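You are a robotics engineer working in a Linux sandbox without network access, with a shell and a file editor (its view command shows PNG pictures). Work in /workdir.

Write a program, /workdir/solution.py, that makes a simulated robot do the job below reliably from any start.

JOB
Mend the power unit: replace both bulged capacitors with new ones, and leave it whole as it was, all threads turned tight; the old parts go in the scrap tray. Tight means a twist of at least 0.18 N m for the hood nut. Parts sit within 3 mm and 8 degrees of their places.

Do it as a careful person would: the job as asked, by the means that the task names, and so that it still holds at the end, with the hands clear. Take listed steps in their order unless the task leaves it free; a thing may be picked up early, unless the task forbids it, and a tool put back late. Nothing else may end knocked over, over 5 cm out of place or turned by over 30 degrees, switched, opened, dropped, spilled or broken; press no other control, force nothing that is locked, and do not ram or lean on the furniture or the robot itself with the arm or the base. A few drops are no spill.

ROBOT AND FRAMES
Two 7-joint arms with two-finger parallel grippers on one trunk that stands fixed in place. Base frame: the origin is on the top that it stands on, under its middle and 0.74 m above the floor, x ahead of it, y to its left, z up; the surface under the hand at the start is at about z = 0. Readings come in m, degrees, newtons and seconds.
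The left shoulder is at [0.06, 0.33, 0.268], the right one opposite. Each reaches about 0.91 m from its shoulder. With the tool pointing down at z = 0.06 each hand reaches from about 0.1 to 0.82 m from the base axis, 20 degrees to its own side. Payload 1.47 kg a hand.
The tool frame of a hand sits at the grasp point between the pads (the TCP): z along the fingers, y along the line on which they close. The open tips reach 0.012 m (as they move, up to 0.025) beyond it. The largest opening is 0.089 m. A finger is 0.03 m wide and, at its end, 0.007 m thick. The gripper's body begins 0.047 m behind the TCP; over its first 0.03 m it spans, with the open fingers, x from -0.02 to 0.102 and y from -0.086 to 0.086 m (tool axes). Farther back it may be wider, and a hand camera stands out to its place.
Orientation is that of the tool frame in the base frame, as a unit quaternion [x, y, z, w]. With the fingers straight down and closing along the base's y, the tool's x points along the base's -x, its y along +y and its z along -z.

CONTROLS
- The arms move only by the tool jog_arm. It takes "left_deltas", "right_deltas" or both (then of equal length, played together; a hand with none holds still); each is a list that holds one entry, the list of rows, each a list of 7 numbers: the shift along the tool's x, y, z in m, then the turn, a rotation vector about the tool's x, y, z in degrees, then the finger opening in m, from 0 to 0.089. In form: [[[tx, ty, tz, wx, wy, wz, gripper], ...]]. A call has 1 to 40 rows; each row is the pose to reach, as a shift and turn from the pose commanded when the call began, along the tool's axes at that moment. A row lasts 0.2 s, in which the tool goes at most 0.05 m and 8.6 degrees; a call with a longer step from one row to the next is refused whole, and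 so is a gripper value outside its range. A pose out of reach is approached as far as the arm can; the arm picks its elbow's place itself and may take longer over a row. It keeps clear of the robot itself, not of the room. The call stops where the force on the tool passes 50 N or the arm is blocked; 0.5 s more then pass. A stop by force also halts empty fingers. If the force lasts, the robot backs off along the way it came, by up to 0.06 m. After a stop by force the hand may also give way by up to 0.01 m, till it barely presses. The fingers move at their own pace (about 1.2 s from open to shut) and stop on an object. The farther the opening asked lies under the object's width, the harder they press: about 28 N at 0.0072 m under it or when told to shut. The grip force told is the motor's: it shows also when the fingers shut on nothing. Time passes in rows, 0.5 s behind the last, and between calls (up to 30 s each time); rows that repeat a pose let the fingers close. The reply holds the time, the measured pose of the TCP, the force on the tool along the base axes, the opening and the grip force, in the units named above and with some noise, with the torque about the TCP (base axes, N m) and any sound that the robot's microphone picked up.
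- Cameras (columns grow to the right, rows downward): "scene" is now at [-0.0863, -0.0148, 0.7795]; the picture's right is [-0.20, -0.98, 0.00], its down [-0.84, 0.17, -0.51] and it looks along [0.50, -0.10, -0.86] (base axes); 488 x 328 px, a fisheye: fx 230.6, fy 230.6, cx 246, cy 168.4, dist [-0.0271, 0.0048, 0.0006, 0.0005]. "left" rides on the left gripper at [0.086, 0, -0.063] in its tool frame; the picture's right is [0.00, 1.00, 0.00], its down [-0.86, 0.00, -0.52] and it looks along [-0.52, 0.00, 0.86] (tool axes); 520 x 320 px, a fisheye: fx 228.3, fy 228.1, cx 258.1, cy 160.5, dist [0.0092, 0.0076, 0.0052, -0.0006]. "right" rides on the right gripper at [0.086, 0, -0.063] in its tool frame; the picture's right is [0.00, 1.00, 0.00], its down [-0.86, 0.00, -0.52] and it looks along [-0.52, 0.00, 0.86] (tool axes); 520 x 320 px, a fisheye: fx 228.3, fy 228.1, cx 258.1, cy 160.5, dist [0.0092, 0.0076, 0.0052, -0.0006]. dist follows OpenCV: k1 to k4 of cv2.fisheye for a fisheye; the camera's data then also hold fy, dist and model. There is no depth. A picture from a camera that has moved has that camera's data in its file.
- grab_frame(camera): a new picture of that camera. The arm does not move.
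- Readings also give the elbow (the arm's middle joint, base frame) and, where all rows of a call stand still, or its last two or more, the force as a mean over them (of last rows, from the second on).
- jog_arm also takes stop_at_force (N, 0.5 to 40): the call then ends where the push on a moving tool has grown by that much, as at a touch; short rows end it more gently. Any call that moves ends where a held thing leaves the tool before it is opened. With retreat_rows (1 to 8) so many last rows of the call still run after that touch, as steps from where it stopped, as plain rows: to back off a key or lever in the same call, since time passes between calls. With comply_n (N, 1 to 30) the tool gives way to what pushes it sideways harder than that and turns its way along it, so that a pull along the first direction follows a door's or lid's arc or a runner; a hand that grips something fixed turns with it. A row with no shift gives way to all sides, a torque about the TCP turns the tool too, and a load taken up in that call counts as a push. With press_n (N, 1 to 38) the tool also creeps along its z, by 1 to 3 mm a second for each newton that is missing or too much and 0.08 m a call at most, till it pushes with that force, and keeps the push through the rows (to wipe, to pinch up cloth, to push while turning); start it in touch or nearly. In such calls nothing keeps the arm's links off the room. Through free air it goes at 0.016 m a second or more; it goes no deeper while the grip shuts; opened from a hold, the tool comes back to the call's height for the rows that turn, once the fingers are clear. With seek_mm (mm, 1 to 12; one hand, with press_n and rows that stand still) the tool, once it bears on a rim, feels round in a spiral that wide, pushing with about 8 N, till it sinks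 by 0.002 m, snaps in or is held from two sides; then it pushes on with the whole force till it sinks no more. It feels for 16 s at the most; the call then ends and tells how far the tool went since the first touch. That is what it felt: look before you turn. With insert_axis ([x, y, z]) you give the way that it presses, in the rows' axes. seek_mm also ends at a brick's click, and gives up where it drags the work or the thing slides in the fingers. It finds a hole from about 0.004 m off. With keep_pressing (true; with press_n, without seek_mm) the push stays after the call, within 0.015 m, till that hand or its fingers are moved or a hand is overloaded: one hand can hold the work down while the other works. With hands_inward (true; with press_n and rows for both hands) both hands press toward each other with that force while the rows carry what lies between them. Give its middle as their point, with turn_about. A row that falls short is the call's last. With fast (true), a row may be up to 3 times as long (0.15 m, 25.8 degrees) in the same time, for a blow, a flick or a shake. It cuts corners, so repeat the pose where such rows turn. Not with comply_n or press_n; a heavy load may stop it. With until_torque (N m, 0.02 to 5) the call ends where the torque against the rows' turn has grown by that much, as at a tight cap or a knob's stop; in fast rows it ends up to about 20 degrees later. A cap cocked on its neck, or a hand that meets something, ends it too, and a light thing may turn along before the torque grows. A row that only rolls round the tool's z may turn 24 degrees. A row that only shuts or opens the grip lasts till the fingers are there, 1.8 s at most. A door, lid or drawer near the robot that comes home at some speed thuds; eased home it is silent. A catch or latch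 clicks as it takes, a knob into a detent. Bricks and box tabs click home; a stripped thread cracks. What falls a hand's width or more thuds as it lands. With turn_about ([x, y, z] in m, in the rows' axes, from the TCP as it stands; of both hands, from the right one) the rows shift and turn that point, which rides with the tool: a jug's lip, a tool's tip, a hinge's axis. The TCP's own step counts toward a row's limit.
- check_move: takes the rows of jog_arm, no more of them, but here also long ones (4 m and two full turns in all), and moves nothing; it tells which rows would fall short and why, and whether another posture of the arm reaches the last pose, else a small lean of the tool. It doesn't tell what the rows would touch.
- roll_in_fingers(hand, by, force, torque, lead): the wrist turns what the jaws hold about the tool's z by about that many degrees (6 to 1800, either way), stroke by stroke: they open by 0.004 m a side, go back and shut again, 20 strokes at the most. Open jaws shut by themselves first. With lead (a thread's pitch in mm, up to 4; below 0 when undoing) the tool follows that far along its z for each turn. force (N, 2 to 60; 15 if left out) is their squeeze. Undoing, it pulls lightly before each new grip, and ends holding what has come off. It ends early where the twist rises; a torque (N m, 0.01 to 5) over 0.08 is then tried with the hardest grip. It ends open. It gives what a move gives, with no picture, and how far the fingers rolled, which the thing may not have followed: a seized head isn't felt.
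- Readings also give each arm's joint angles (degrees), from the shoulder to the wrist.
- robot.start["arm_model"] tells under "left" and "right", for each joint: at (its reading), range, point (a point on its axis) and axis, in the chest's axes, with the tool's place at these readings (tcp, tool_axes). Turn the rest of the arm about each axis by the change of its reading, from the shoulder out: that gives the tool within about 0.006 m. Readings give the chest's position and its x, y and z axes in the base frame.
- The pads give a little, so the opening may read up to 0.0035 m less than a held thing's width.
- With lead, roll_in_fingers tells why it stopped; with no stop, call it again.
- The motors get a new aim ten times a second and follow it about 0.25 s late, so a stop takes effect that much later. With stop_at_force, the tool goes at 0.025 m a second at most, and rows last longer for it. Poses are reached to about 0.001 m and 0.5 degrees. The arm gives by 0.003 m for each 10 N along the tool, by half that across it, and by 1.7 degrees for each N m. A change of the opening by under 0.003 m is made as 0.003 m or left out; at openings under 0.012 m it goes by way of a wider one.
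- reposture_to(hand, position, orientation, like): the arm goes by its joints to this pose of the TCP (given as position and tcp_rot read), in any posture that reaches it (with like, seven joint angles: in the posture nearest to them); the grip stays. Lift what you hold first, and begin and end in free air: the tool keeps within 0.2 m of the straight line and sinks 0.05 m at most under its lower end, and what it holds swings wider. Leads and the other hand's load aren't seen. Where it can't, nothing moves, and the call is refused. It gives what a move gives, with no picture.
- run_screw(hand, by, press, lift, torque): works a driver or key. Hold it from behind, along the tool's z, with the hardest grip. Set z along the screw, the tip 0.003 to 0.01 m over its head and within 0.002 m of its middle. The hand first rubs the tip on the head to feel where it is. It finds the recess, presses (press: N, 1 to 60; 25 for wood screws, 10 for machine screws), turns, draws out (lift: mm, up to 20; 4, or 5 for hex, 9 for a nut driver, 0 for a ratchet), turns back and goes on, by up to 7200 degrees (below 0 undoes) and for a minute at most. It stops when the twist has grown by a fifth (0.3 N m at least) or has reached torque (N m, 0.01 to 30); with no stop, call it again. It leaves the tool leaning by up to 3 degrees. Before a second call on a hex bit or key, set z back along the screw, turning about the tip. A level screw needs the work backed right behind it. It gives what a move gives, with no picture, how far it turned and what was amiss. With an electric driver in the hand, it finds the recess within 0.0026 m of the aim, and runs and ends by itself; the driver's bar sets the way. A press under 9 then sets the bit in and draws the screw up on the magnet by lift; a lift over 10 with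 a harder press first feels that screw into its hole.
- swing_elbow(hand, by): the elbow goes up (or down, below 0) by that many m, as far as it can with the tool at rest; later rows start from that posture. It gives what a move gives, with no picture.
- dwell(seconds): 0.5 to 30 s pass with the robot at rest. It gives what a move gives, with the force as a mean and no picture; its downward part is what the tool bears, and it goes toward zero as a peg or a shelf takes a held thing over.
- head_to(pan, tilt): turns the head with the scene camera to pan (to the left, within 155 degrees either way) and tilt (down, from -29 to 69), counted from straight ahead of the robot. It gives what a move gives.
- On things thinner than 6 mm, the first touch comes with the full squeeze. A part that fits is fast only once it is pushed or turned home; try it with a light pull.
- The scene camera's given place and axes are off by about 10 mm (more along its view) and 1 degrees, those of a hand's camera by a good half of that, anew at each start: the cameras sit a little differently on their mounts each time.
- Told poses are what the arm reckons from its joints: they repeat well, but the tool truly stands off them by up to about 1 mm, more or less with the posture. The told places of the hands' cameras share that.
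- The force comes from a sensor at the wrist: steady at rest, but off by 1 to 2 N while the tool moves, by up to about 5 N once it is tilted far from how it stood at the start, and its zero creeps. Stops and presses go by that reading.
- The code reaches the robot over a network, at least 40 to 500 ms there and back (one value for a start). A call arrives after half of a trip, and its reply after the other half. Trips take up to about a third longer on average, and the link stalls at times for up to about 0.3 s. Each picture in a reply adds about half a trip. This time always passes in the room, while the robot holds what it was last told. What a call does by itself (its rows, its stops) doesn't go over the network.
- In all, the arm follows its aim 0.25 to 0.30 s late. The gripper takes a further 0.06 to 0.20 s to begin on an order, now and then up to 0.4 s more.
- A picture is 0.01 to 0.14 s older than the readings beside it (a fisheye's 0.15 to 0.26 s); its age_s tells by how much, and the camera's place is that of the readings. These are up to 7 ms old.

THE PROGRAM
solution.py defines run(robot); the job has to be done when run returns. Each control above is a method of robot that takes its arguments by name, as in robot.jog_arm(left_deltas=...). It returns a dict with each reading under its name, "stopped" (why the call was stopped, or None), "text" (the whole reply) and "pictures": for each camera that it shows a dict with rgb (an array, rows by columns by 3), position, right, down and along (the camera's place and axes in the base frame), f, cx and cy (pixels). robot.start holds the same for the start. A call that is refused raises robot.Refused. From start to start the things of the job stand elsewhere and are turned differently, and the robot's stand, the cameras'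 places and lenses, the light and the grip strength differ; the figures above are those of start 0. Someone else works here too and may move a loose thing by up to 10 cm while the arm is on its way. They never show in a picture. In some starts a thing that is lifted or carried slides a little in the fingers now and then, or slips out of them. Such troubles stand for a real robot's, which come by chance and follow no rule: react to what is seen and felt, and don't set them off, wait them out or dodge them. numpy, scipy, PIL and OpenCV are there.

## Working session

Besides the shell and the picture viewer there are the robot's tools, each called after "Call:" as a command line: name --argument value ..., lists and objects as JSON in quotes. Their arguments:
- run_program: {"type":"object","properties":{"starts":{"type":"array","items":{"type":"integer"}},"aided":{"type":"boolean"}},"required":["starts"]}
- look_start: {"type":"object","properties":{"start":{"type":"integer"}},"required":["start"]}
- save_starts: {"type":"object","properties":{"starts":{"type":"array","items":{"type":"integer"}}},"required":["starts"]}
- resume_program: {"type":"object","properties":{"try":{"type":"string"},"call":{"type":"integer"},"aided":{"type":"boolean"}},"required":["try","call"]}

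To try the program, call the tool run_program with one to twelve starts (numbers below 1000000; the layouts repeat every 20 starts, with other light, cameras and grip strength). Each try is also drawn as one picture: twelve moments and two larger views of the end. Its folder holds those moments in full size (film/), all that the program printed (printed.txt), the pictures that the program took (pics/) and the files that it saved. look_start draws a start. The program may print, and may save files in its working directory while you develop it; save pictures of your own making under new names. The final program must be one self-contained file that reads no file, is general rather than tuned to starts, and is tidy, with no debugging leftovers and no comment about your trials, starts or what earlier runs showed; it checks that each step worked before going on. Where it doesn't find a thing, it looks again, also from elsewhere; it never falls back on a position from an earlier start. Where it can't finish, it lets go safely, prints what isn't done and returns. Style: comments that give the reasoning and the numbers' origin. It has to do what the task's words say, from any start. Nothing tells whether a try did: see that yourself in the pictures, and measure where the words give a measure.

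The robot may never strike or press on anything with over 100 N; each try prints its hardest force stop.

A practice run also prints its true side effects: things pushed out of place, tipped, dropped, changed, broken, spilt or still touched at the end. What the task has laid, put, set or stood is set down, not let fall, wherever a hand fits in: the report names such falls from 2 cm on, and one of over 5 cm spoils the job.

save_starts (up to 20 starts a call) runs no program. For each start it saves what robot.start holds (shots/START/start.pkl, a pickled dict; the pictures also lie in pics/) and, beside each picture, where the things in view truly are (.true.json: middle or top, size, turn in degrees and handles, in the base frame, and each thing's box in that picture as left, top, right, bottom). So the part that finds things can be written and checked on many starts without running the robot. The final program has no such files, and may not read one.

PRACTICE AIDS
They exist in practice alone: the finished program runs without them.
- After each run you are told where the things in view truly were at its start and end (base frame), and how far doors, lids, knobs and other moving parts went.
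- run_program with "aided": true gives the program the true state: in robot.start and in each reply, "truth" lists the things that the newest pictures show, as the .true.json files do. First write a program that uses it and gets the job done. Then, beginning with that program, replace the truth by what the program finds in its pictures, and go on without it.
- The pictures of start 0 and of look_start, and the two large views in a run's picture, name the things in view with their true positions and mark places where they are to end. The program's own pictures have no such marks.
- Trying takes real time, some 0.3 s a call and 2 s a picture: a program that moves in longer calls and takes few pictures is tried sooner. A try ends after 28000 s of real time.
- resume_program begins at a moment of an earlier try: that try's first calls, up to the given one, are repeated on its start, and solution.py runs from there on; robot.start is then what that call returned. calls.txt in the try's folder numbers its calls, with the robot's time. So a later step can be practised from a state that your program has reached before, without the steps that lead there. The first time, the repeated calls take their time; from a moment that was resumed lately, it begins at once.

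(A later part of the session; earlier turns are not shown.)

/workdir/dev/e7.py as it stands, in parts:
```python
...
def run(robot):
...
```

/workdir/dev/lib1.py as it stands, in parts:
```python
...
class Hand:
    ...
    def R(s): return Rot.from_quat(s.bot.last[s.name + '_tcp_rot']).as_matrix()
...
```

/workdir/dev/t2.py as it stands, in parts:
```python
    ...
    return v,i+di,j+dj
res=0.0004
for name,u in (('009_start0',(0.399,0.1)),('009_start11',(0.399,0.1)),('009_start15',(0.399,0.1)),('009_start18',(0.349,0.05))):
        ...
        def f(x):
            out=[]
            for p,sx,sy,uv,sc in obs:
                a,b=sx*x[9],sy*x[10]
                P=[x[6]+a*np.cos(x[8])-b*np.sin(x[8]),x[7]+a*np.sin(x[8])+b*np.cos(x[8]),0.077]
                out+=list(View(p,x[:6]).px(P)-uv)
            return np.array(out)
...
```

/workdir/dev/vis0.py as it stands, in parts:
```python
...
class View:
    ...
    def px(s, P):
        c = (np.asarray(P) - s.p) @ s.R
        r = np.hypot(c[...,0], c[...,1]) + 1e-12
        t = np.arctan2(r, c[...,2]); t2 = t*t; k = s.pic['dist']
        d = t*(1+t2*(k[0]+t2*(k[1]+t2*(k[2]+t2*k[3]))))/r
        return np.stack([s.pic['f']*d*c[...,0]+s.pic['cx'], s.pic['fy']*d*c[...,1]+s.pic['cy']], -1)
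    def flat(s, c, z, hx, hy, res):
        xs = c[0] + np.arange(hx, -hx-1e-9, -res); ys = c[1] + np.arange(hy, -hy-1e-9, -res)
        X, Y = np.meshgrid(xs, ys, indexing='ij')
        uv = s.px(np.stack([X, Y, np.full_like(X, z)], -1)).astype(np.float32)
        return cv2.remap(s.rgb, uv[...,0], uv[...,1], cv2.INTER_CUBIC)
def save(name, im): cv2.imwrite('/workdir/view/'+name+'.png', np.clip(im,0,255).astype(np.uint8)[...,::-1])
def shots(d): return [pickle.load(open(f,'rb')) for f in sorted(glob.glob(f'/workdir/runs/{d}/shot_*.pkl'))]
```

```bash
cd /workdir; cut -c1-260 runs/010_start28/calls.txt | head -20; echo; cut -c1-260 runs/010_start36/calls.txt | head -16; grep -h "^\[14\]" runs/010_start*/log.txt | cut -c1-200
```

```text
1 2.6 s jog_arm
2 2.7 s check_move
3 2.8 s check_move
4 2.9 s check_move
5 4.8 s jog_arm
6 6.4 s jog_arm
7 6.5 s grab_frame
8 8.1 s jog_arm
9 8.2 s grab_frame
10 11.6 s jog_arm
11 12.9 s jog_arm
12 13.0 s grab_frame
13 14.1 s jog_arm
14 15.1 s jog_arm
15 15.3 s grab_frame
16 15.4 s check_move
17 15.6 s check_move
18 15.7 s check_move
19 16.5 s jog_arm
20 16.6 s grab_frame

1 3.4 s jog_arm
2 3.8 s check_move
3 4.2 s check_move
4 4.5 s check_move
5 6.5 s jog_arm
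6 8.2 s jog_arm
7 8.6 s grab_frame
8 10.8 s jog_arm
9 11.2 s grab_frame
10 13.3 s jog_arm
11 14.5 s jog_arm
12 14.8 s grab_frame
13 16.8 s jog_arm
14 18.1 s jog_arm
15 18.5 s grab_frame
16 19.1 s check_move
[14]  t=16.8 p=[278.3  50.6 270.1] e=[-0.7  0.6  0.1] er=[ 0.23 -0.23 -0.23] F=[ 0.   0.3 -0.1] T=[-0.05  0.    0.01] w=0.0888 q=[  70  -25  -15  133   -7   71 -122]  taken
[14]  t=17.2 p=[278.9   0.3 270. ] e=[-0.1  0.3  0. ] er=[-0.11 -0.23 -0.  ] F=[0.3 0.2 0.1] T=[-0.03  0.06  0.  ] w=0.0889 q=[  56  -16    0  126    0   69 -124]  taken
[14]  t=19.4 p=[278.9  50.3 270. ] e=[-0.1  0.3  0. ] er=[ 0.   -0.23 -0.  ] F=[ 0.   0.1 -0.1] T=[-0.01 -0.01  0.01] w=0.0887 q=[  85  -27  -28  133  -13   72 -116]  taken
[14]  t=20.7 p=[279.2  49.8 270.4] e=[ 0.2 -0.2  0.4] er=[-0.23  0.11  0.34] F=[-0.1  0.1  0. ] T=[-0.01 -0.01  0.01] w=0.0888 q=[121 -45 -52 131 -34  82 -96]  taken
[14]  t=21.1 p=[278.8  50.4 269.8] e=[-0.2  0.4 -0.2] er=[-0.23  0.23 -0.11] F=[-0.1  0.2 -0.1] T=[-0.02 -0.02  0.  ] w=0.0887 q=[ 167   42 -130  131   31   80 -157]  taken
[14]  t=16.3 p=[488.7 210.8 290.3] e=[259.7  60.8  20.3] er=[  -0.     -0.   -168.98] F=[0.1 0.2 0. ] T=[-0.04  0.01  0.01] w=0.0888 q=[-48 -13  58 114  12  74  17]  taken
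[14]  t=17.7 p=[371.8   5.2 169.6] e=[  92.8  -44.8 -100.4] er=[ -0.    -0.   -94.13] F=[-0.2 -0.3  0.2] T=[ 0.04 -0.02  0.02] w=0.0887 q=[ -14  108  124  119  -91  128 -175]  taken
[14]  t=16.5 p=[316.2  61.3 172.2] e=[ 87.2 -38.7 -97.8] er=[  -0.      0.13 -102.66] F=[ 0.   0.  -0.2] T=[ 0.   -0.01  0.  ] w=0.0888 q=[ 161 -116  -51  133  -84  135 -175]  taken
[14]  t=16.4 p=[278.6  50.  270. ] e=[-0.4 -0.   0. ] er=[-0.23 -0.34 -0.11] F=[0.2 0.  0.2] T=[ 0.    0.04 -0.01] w=0.0887 q=[122 -47 -52 131 -36  83 -95]  taken
[14]  t=23.2 p=[517.3 236.5 289.9] e=[238.3  86.5  19.9] er=[  -0.16   -0.16 -154.35] F=[ 0.2 -0.2 -0.5] T=[0.04 0.02 0.  ] w=0.0887 q=[-101  -69   64  104   62  109   -8]  taken
[14]  t=15.9 p=[228.3  -0.4 270.3] e=[-0.7 -0.4  0.3] er=[-0.11 -0.34 -0.  ] F=[-0.1  0.2  0.2] T=[-0.03 -0.02  0.  ] w=0.0888 q=[  74  -21   -9  131   -4   70 -114]  taken
[14]  t=17.4 p=[278.8  50.3 269.7] e=[-0.2  0.3 -0.3] er=[-0.11  0.23 -0.11] F=[0.  0.  0.2] T=[-0.01  0.01  0.  ] w=0.0889 q=[  70  -25  -16  133   -7   71 -122]  taken
```

```bash
cd /workdir; ls runs/006_start0/pics runs/007_start0/pics runs/008_start0/pics | grep -v json | tr '\n' ' '; cat dev/mont.py; python3 -c "
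import pickle
s=pickle.load(open('shots/0/start.pkl','rb'))
print(s.keys())
for j in s['arm_model']['left']['joints'] if 'joints' in s['arm_model']['left'] else [s['arm_model']['left']]: print(j)
"; python3 - <<'E'
import sys; sys.path.insert(0,'/workdir/dev')
from vis0 import *
for d in sorted(glob.glob('/workdir/runs/010_*')):
    S=shots(d.split('/')[-1]); seen={}
    for s in S:
        for t in s['truth']:
            seen.setdefault((t['name'],t.get('id')),[]).append(t['centre'])
    print(d[-7:], len(S))
print(S[5]['truth'][:3])
E
```

```text
runs/006_start0/pics: 069_left.png 077_left.png 080_left.png 082_right.png 090_right.png 092_right.png 094_right.png 095_scene.png  runs/007_start0/pics: 097_scene.png 101_left.png 104_left.png 107_left.png 114_left.png 116_left.png 118_left.png 120_left.png 123_left.png 131_left.png 137_left.png 139_left.png 141_left.png 147_right.png 149_right.png 153_left.png  runs/008_start0/pics: 155_left.png 158_left.png 160_left.png 162_left.png 164_left.png 170_left.png 176_left.png 183_left.png 189_left.png 196_left.png 202_left.png 209_left.png 215_left.png 222_left.png import sys, glob, os
from PIL import Image, ImageDraw
# usage: mont.py out scale cols files...
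out, sc, cols = sys.argv[1], float(sys.argv[2]), int(sys.argv[3])
fs = sys.argv[4:]
ims = []
for f in fs:
    im = Image.open(f).convert('RGB')
    if 'left' in os.path.basename(f) or 'right' in os.path.basename(f): im = im.rotate(180)
    im = im.resize((int(im.width*sc), int(im.height*sc)), Image.LANCZOS)
    ImageDraw.Draw(im).text((5,5), '/'.join(f.split('/')[-3:]), fill=(255,255,0)); ims.append(im)
W, H = max(i.width for i in ims), max(i.height for i in ims)
M = Image.new('RGB', (W*cols, H*((len(ims)+cols-1)//cols)))
for k, im in enumerate(ims): M.paste(im, ((k%cols)*W, (k//cols)*H))
M.save(out)
dict_keys(['stopped', 'text', 'time_s', 'left_position', 'left_tcp_rot', 'left_contact_force', 'left_wrist_torque', 'left_gripper_width', 'left_gripper_force', 'left_joint angles', 'left_elbow', 'right_position', 'right_tcp_rot', 'right_contact_force', 'right_wrist_torque', 'right_gripper_width', 'right_gripper_force', 'right_joint angles', 'right_elbow', 'chest position', 'chest axes', 'head pan, tilt', 'pictures', 'arm_model'])
{'at': [61.44, -27.18, -24.26, 126.92, -11.03, 78.36, -138.15], 'range': [[-175.0, 175.0], [-116.0, 118.0], [-175.0, 175.0], [-3.0, 181.0], [-175.0, 175.0], [-95.0, 178.0], [-175.0, 175.0]], 'point': [[0.06, 0.33, 0.0], [0.06, 0.33, 0.0], [-0.004, 0.4475, 0.2607], [0.0353, 0.4205, 0.2825], [0.3065, 0.1975, 0.2881], [0.3065, 0.1975, 0.2881], [0.3632, 0.1467, 0.1911]], 'axis': [[0.0, 0.0, -1.0], [0.8783, 0.4781, 0.0], [0.2184, -0.4012, -0.8896], [0.6261, 0.7569, -0.1876], [-0.7297, 0.6535, 0.2014], [0.6671, 0.7449, -0.0002], [-0.0001, 0.0004, 1.0]], 'slides': [False, False, False, False, False, False, False], 'tcp': [0.3632, 0.1467, 0.0413], 'tool_axes': [[-1.0, -0.0002, -0.0001], [-0.0002, 1.0, -0.0004], [0.0001, -0.0004, -1.0]]}Traceback (most recent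 call last):
  File "<stdin>", line 7, in <module>
KeyError: 'centre'
```

```bash
cd /workdir; python3 dev/mont.py view/m.png 1 3 runs/007_start0/pics/{101,104,107,114,116,118,120,123,131,137,139,153}_left.png
```

```text
(no output)
```

View /workdir/view/m.png

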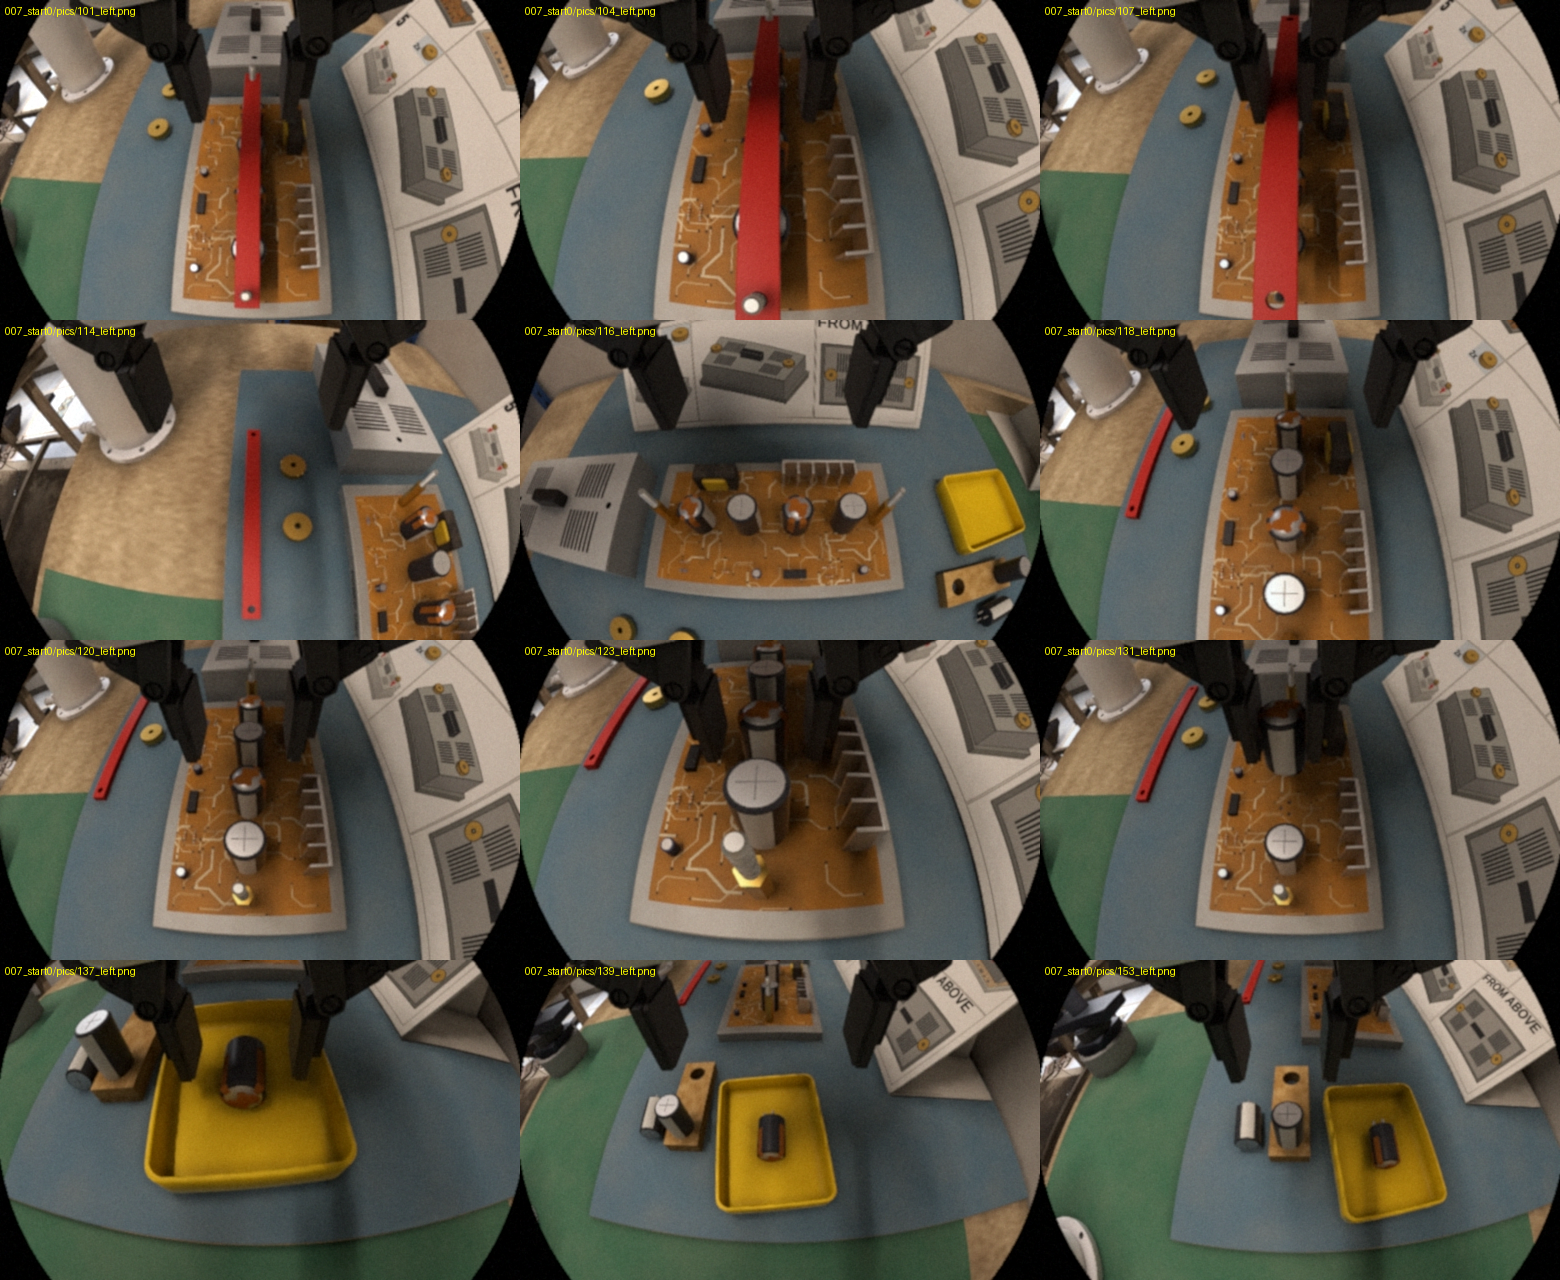

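```bash
cd /workdir; cat > dev/t3.py <<'E'
from vis0 import *
ims=[]
for d in ['010_start20','010_start21','010_start22','010_start23','010_start24','010_start31','010_start38','010_start39']:
    S=shots(d)
    for s in S:
        if s['tag'] in('capA','capB'):
            v=View(s['pic'])
            c=[t for t in s['truth'] if t['name']=='capacitor' and 'centre' in t]
            c=min(c,key=lambda t:np.linalg.norm(np.array(t['centre'])[:2]-s['p'][:2]+([0.035,0] if s['tag']=='capA' else 0)))
            u,w=v.px(c['centre']).astype(int)
            im=np.pad(s['pic']['rgb'],((60,60),(60,60),(0,0)))[w+10:w+110,u+10:u+110][::-1,::-1]
            ims.append(cv2.resize(im,None,fx=1.8,fy=1.8,interpolation=cv2.INTER_CUBIC))
            if s['tag']=='capA': print(d,np.round(c['centre'],3),c['yaw'],c['tilt'])
save('m',np.vstack([np.hstack(ims[i:i+8]) for i in range(0,32,8)]))
print(S[5]['truth'])
E
cd dev; python3 t3.py
```

```text
010_start20 [ 0.278 -0.143  0.02 ] 4.0 90
010_start20 [ 0.319 -0.16   0.041] -90.0 0
010_start21 [ 0.269 -0.13   0.02 ] -45.0 90
010_start21 [ 0.319 -0.21   0.041] -90.0 0
010_start22 [ 0.244 -0.046  0.02 ] 2.0 90
010_start22 [ 0.373 -0.139  0.02 ] -28.0 90
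010_start23 [ 0.25  -0.004  0.02 ] -162.0 90
010_start23 [ 0.356 -0.242  0.02 ] 90.0 90
010_start24 [ 0.251 -0.112  0.02 ] 134.0 90
010_start24 [ 0.355 -0.181  0.021] 127.0 90
010_start31 [0.267 0.104 0.02 ] 158.0 90
010_start31 [ 0.363 -0.245  0.02 ] 63.0 90
010_start38 [ 0.202 -0.157  0.02 ] 28.0 90
010_start38 [ 0.264 -0.249  0.025] -111.0 104
010_start39 [ 0.319 -0.09   0.041] -90.0 0
010_start39 [ 0.316 -0.248  0.02 ] -168.0 90
[{'name': 'vented hood', 'centre': [0.399, 0.1, 0.062], 'size': [0.228, 0.126, 0.071], 'yaw': -90.0, 'tilt': 0, 'foot_top_z': [0.026, 0.097]}, {'name': 'capacitor', 'centre': [0.319, -0.09, 0.041], 'size': [0.025, 0.025, 0.047], 'yaw': -90.0, 'tilt': 0, 'foot_top_z': [0.017, 0.064]}, {'name': 'capacitor', 'centre': [0.316, -0.248, 0.02], 'size': [0.025, 0.025, 0.047], 'yaw': -168.0, 'tilt': 90, 'foot_top_z': [0.006, 0.035]}, {'name': 'hood nut', 'centre': [0.399, 0.198, 0.083], 'size': [0.026, 0.026, 0.013], 'yaw': -90.0, 'tilt': 0, 'foot_top_z': [0.077, 0.09]}, {'name': 'hood nut', 'centre': [0.399, 0.002, 0.083], 'size': [0.026, 0.026, 0.013], 'yaw': -90.0, 'tilt': 0, 'foot_top_z': [0.077, 0.09]}, {'name': 'scrap', 'top': [0.412, -0.147, 0.012], 'size': [0.124, 0.09], 'yaw': 108.0}, {'name': 'scrap tray', 'centre': [0.412, -0.147, 0.02], 'size': [0.13, 0.096, 0.024], 'yaw': 108.0, 'tilt': 0, 'foot_top_z': [0.008, 0.032]}, {'name': 'pocket torch', 'centre': [0.085, -0.585, 0.048], 'size': [0.028, 0.028, 0.095], 'yaw': -86.0, 'tilt': 0, 'foot_top_z': [0.0, 0.095]}, {'name': 'screen cloth', 'centre': [0.293, -0.686, 0.02], 'corners': [[0.359, -0.76, 0.006], [0.305, -0.558, 0.013], [0.177, -0.641, 0.001], [0.224, -0.76, 0.001]], 'top_z': 0.078, 'own_corners': [[0.177, -0.641, 0.001], [0.224, -0.76, 0.001], [0.358, -0.703, 0.001], [0.304, -0.585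, 0.001]], 'lies_open': 0.2}, {'name': 'valve carton', 'centre': [0.015, -0.585, 0.038], 'size': [0.028, 0.028, 0.076], 'yaw': -86.0, 'tilt': 0, 'foot_top_z': [0.0, 0.076]}, {'name': 'power unit', 'centre': [0.399, 0.1, 0.05], 'size': [0.244, 0.138, 0.084], 'yaw': -90.0, 'tilt': 0, 'foot_top_z': [0.008, 0.092]}, {'name': 'caddy leaflet', 'centre': [0.529, -0.55, 0.133], 'size': [0.42, 0.193, 0.265], 'yaw': -90.0, 'tilt': 0, 'foot_top_z': [0.0, 0.265]}, {'name': 'power job board', 'centre': [0.474, 0.1, 0.012], 'size': [0.72, 0.53, 0.024], 'yaw': -90.0, 'tilt': 0, 'foot_top_z': [0.0, 0.024]}]
```

View /workdir/view/m.png

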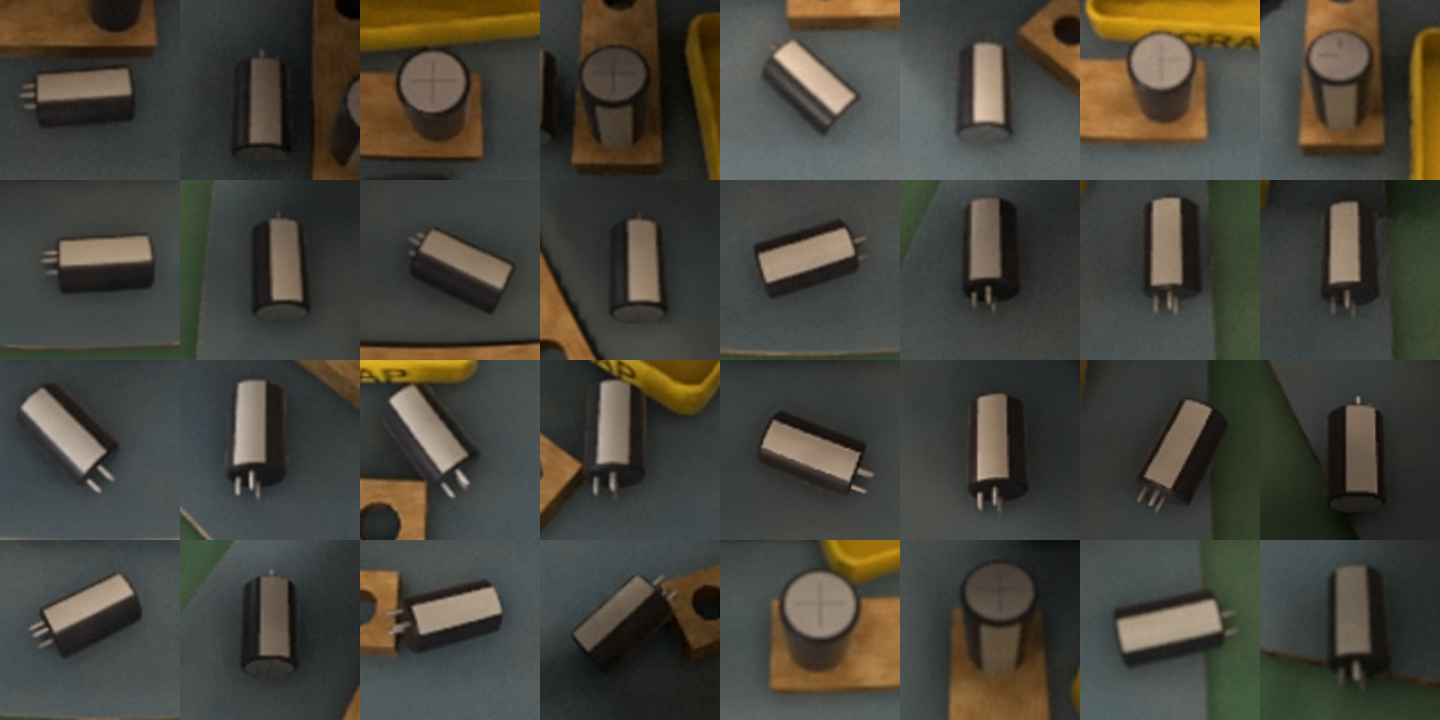

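```bash
cd /workdir; python3 dev/mont.py view/m.png 1.3 2 runs/006_start0/pics/{082,090,094}_right.png runs/007_start0/pics/097_scene.png
```

```text
(no output)
```

View /workdir/view/m.png

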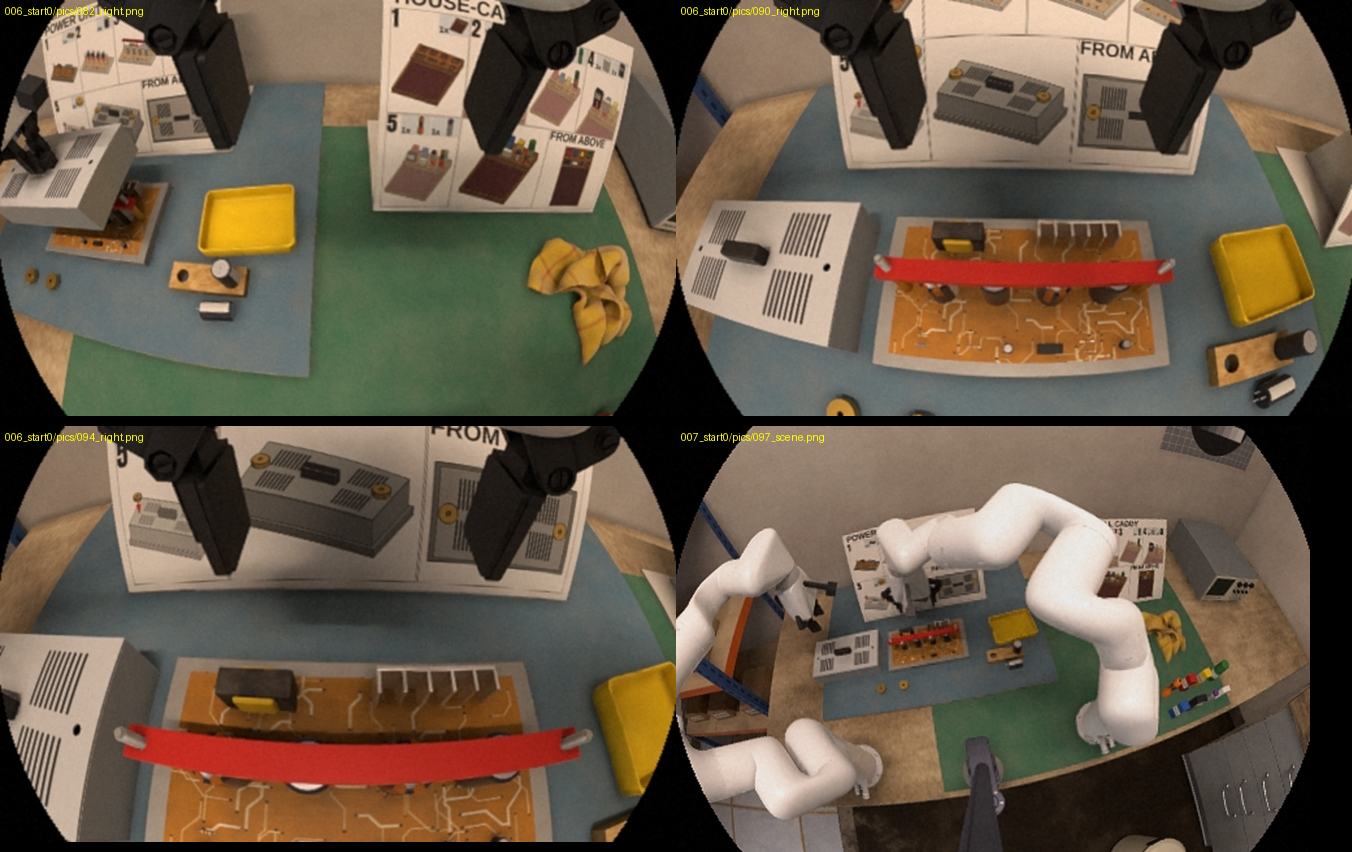

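```bash
cd /workdir; cat > dev/t4.py <<'E'
from vis0 import *
import json
def load(f):
    j=json.load(open(f.replace('.png','.json'))); j['rgb']=cv2.imread(f)[...,::-1].copy(); return j
exec(open('t2.py').read().split("res=0.0004")[0].split("import sys")[1])
a=np.arctan2(0.5175,0.8557)
Rm=np.array([[0,-np.cos(a),-np.sin(a)],[1,0,0],[0,-np.sin(a),np.cos(a)]])
import subprocess
print(subprocess.run('python3 t2.py | head -2',shell=True,capture_output=True,text=True).stdout)
print(json.load(open('/workdir/runs/007_start0/pics/118_left.json')).keys())
E
cd dev; python3 t4.py
```

```text
009_start0 cam 20 [-7.6  -0.8  -4.19] [ 0.73 -0.6   0.48] [399.02 100.42] -0.56 [28.86 61.64] rms 0.3 sc [0.75 0.94]
009_start0 tcp 20 [-7.9  -0.88 -4.94] [ 0.7  -0.54  0.53] [399.37  99.87] -0.61 [28.88 61.69] rms 0.283 sc [0.75 0.94]

dict_keys(['position', 'right', 'down', 'along', 'f', 'cx', 'cy', 'fy', 'dist', 'model', 'age_s'])
```

```bash
cd /workdir; cat > dev/t4.py <<'E'
from vis0 import *
import json
def load(f):
    j=json.load(open(f.replace('.png','.json'))); j['rgb']=cv2.imread(f)[...,::-1].copy(); return j
a=np.arctan2(0.5175,0.8557)
Rm=np.array([[0,-np.cos(a),-np.sin(a)],[1,0,0],[0,-np.sin(a),np.cos(a)]])
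fix=np.r_[np.array([-7.6,-0.8,-4.19])/1000,np.radians([0.73,-0.6,0.48])]
def grid(im,res,step=0.01):
    im=im.copy(); n=int(round(step/res)); h,w=im.shape[:2]
    im[(h//2)%n::n,::4]=(0,255,255); im[::4,(w//2)%n::n]=(0,255,255); return im
out=[]
for n in (118,123):
    p=load(f'/workdir/runs/007_start0/pics/{n}_left.png'); v=View(p,fix); v0=View(p); Rt=v0.R@Rm.T; tcp=v0.p-Rt@[0.086,0,-0.063]
    Z,Y=np.meshgrid(np.arange(-0.04,0.0401,0.00025),np.arange(-0.08,0.0801,0.00025),indexing='ij')
    uv=v.px(tcp+np.stack([0*Y+0.015,Y,Z],-1)@Rt.T).astype(np.float32)
    out.append(grid(cv2.remap(255*(v.rgb/255)**0.55,uv[...,0],uv[...,1],cv2.INTER_CUBIC),0.00025))
top=np.hstack(out)
v=View(load('/workdir/runs/007_start0/pics/116_left.png'),fix)
A=grid(v.flat((0.399,0.1),0.026,0.08,0.13,0.0004),0.0004)
v=View(load('/workdir/runs/007_start0/pics/153_left.png'),fix)
B=grid(v.flat((0.319,-0.125),0.024,0.05,0.075,0.00025),0.00025)
bot=np.hstack([A,B]); W=max(top.shape[1],bot.shape[1])
save('m',np.vstack([np.pad(x,((0,0),(0,W-x.shape[1]),(0,0))) for x in (top,bot)]))
E
cd dev; python3 t4.py
```

```text
(no output)
```

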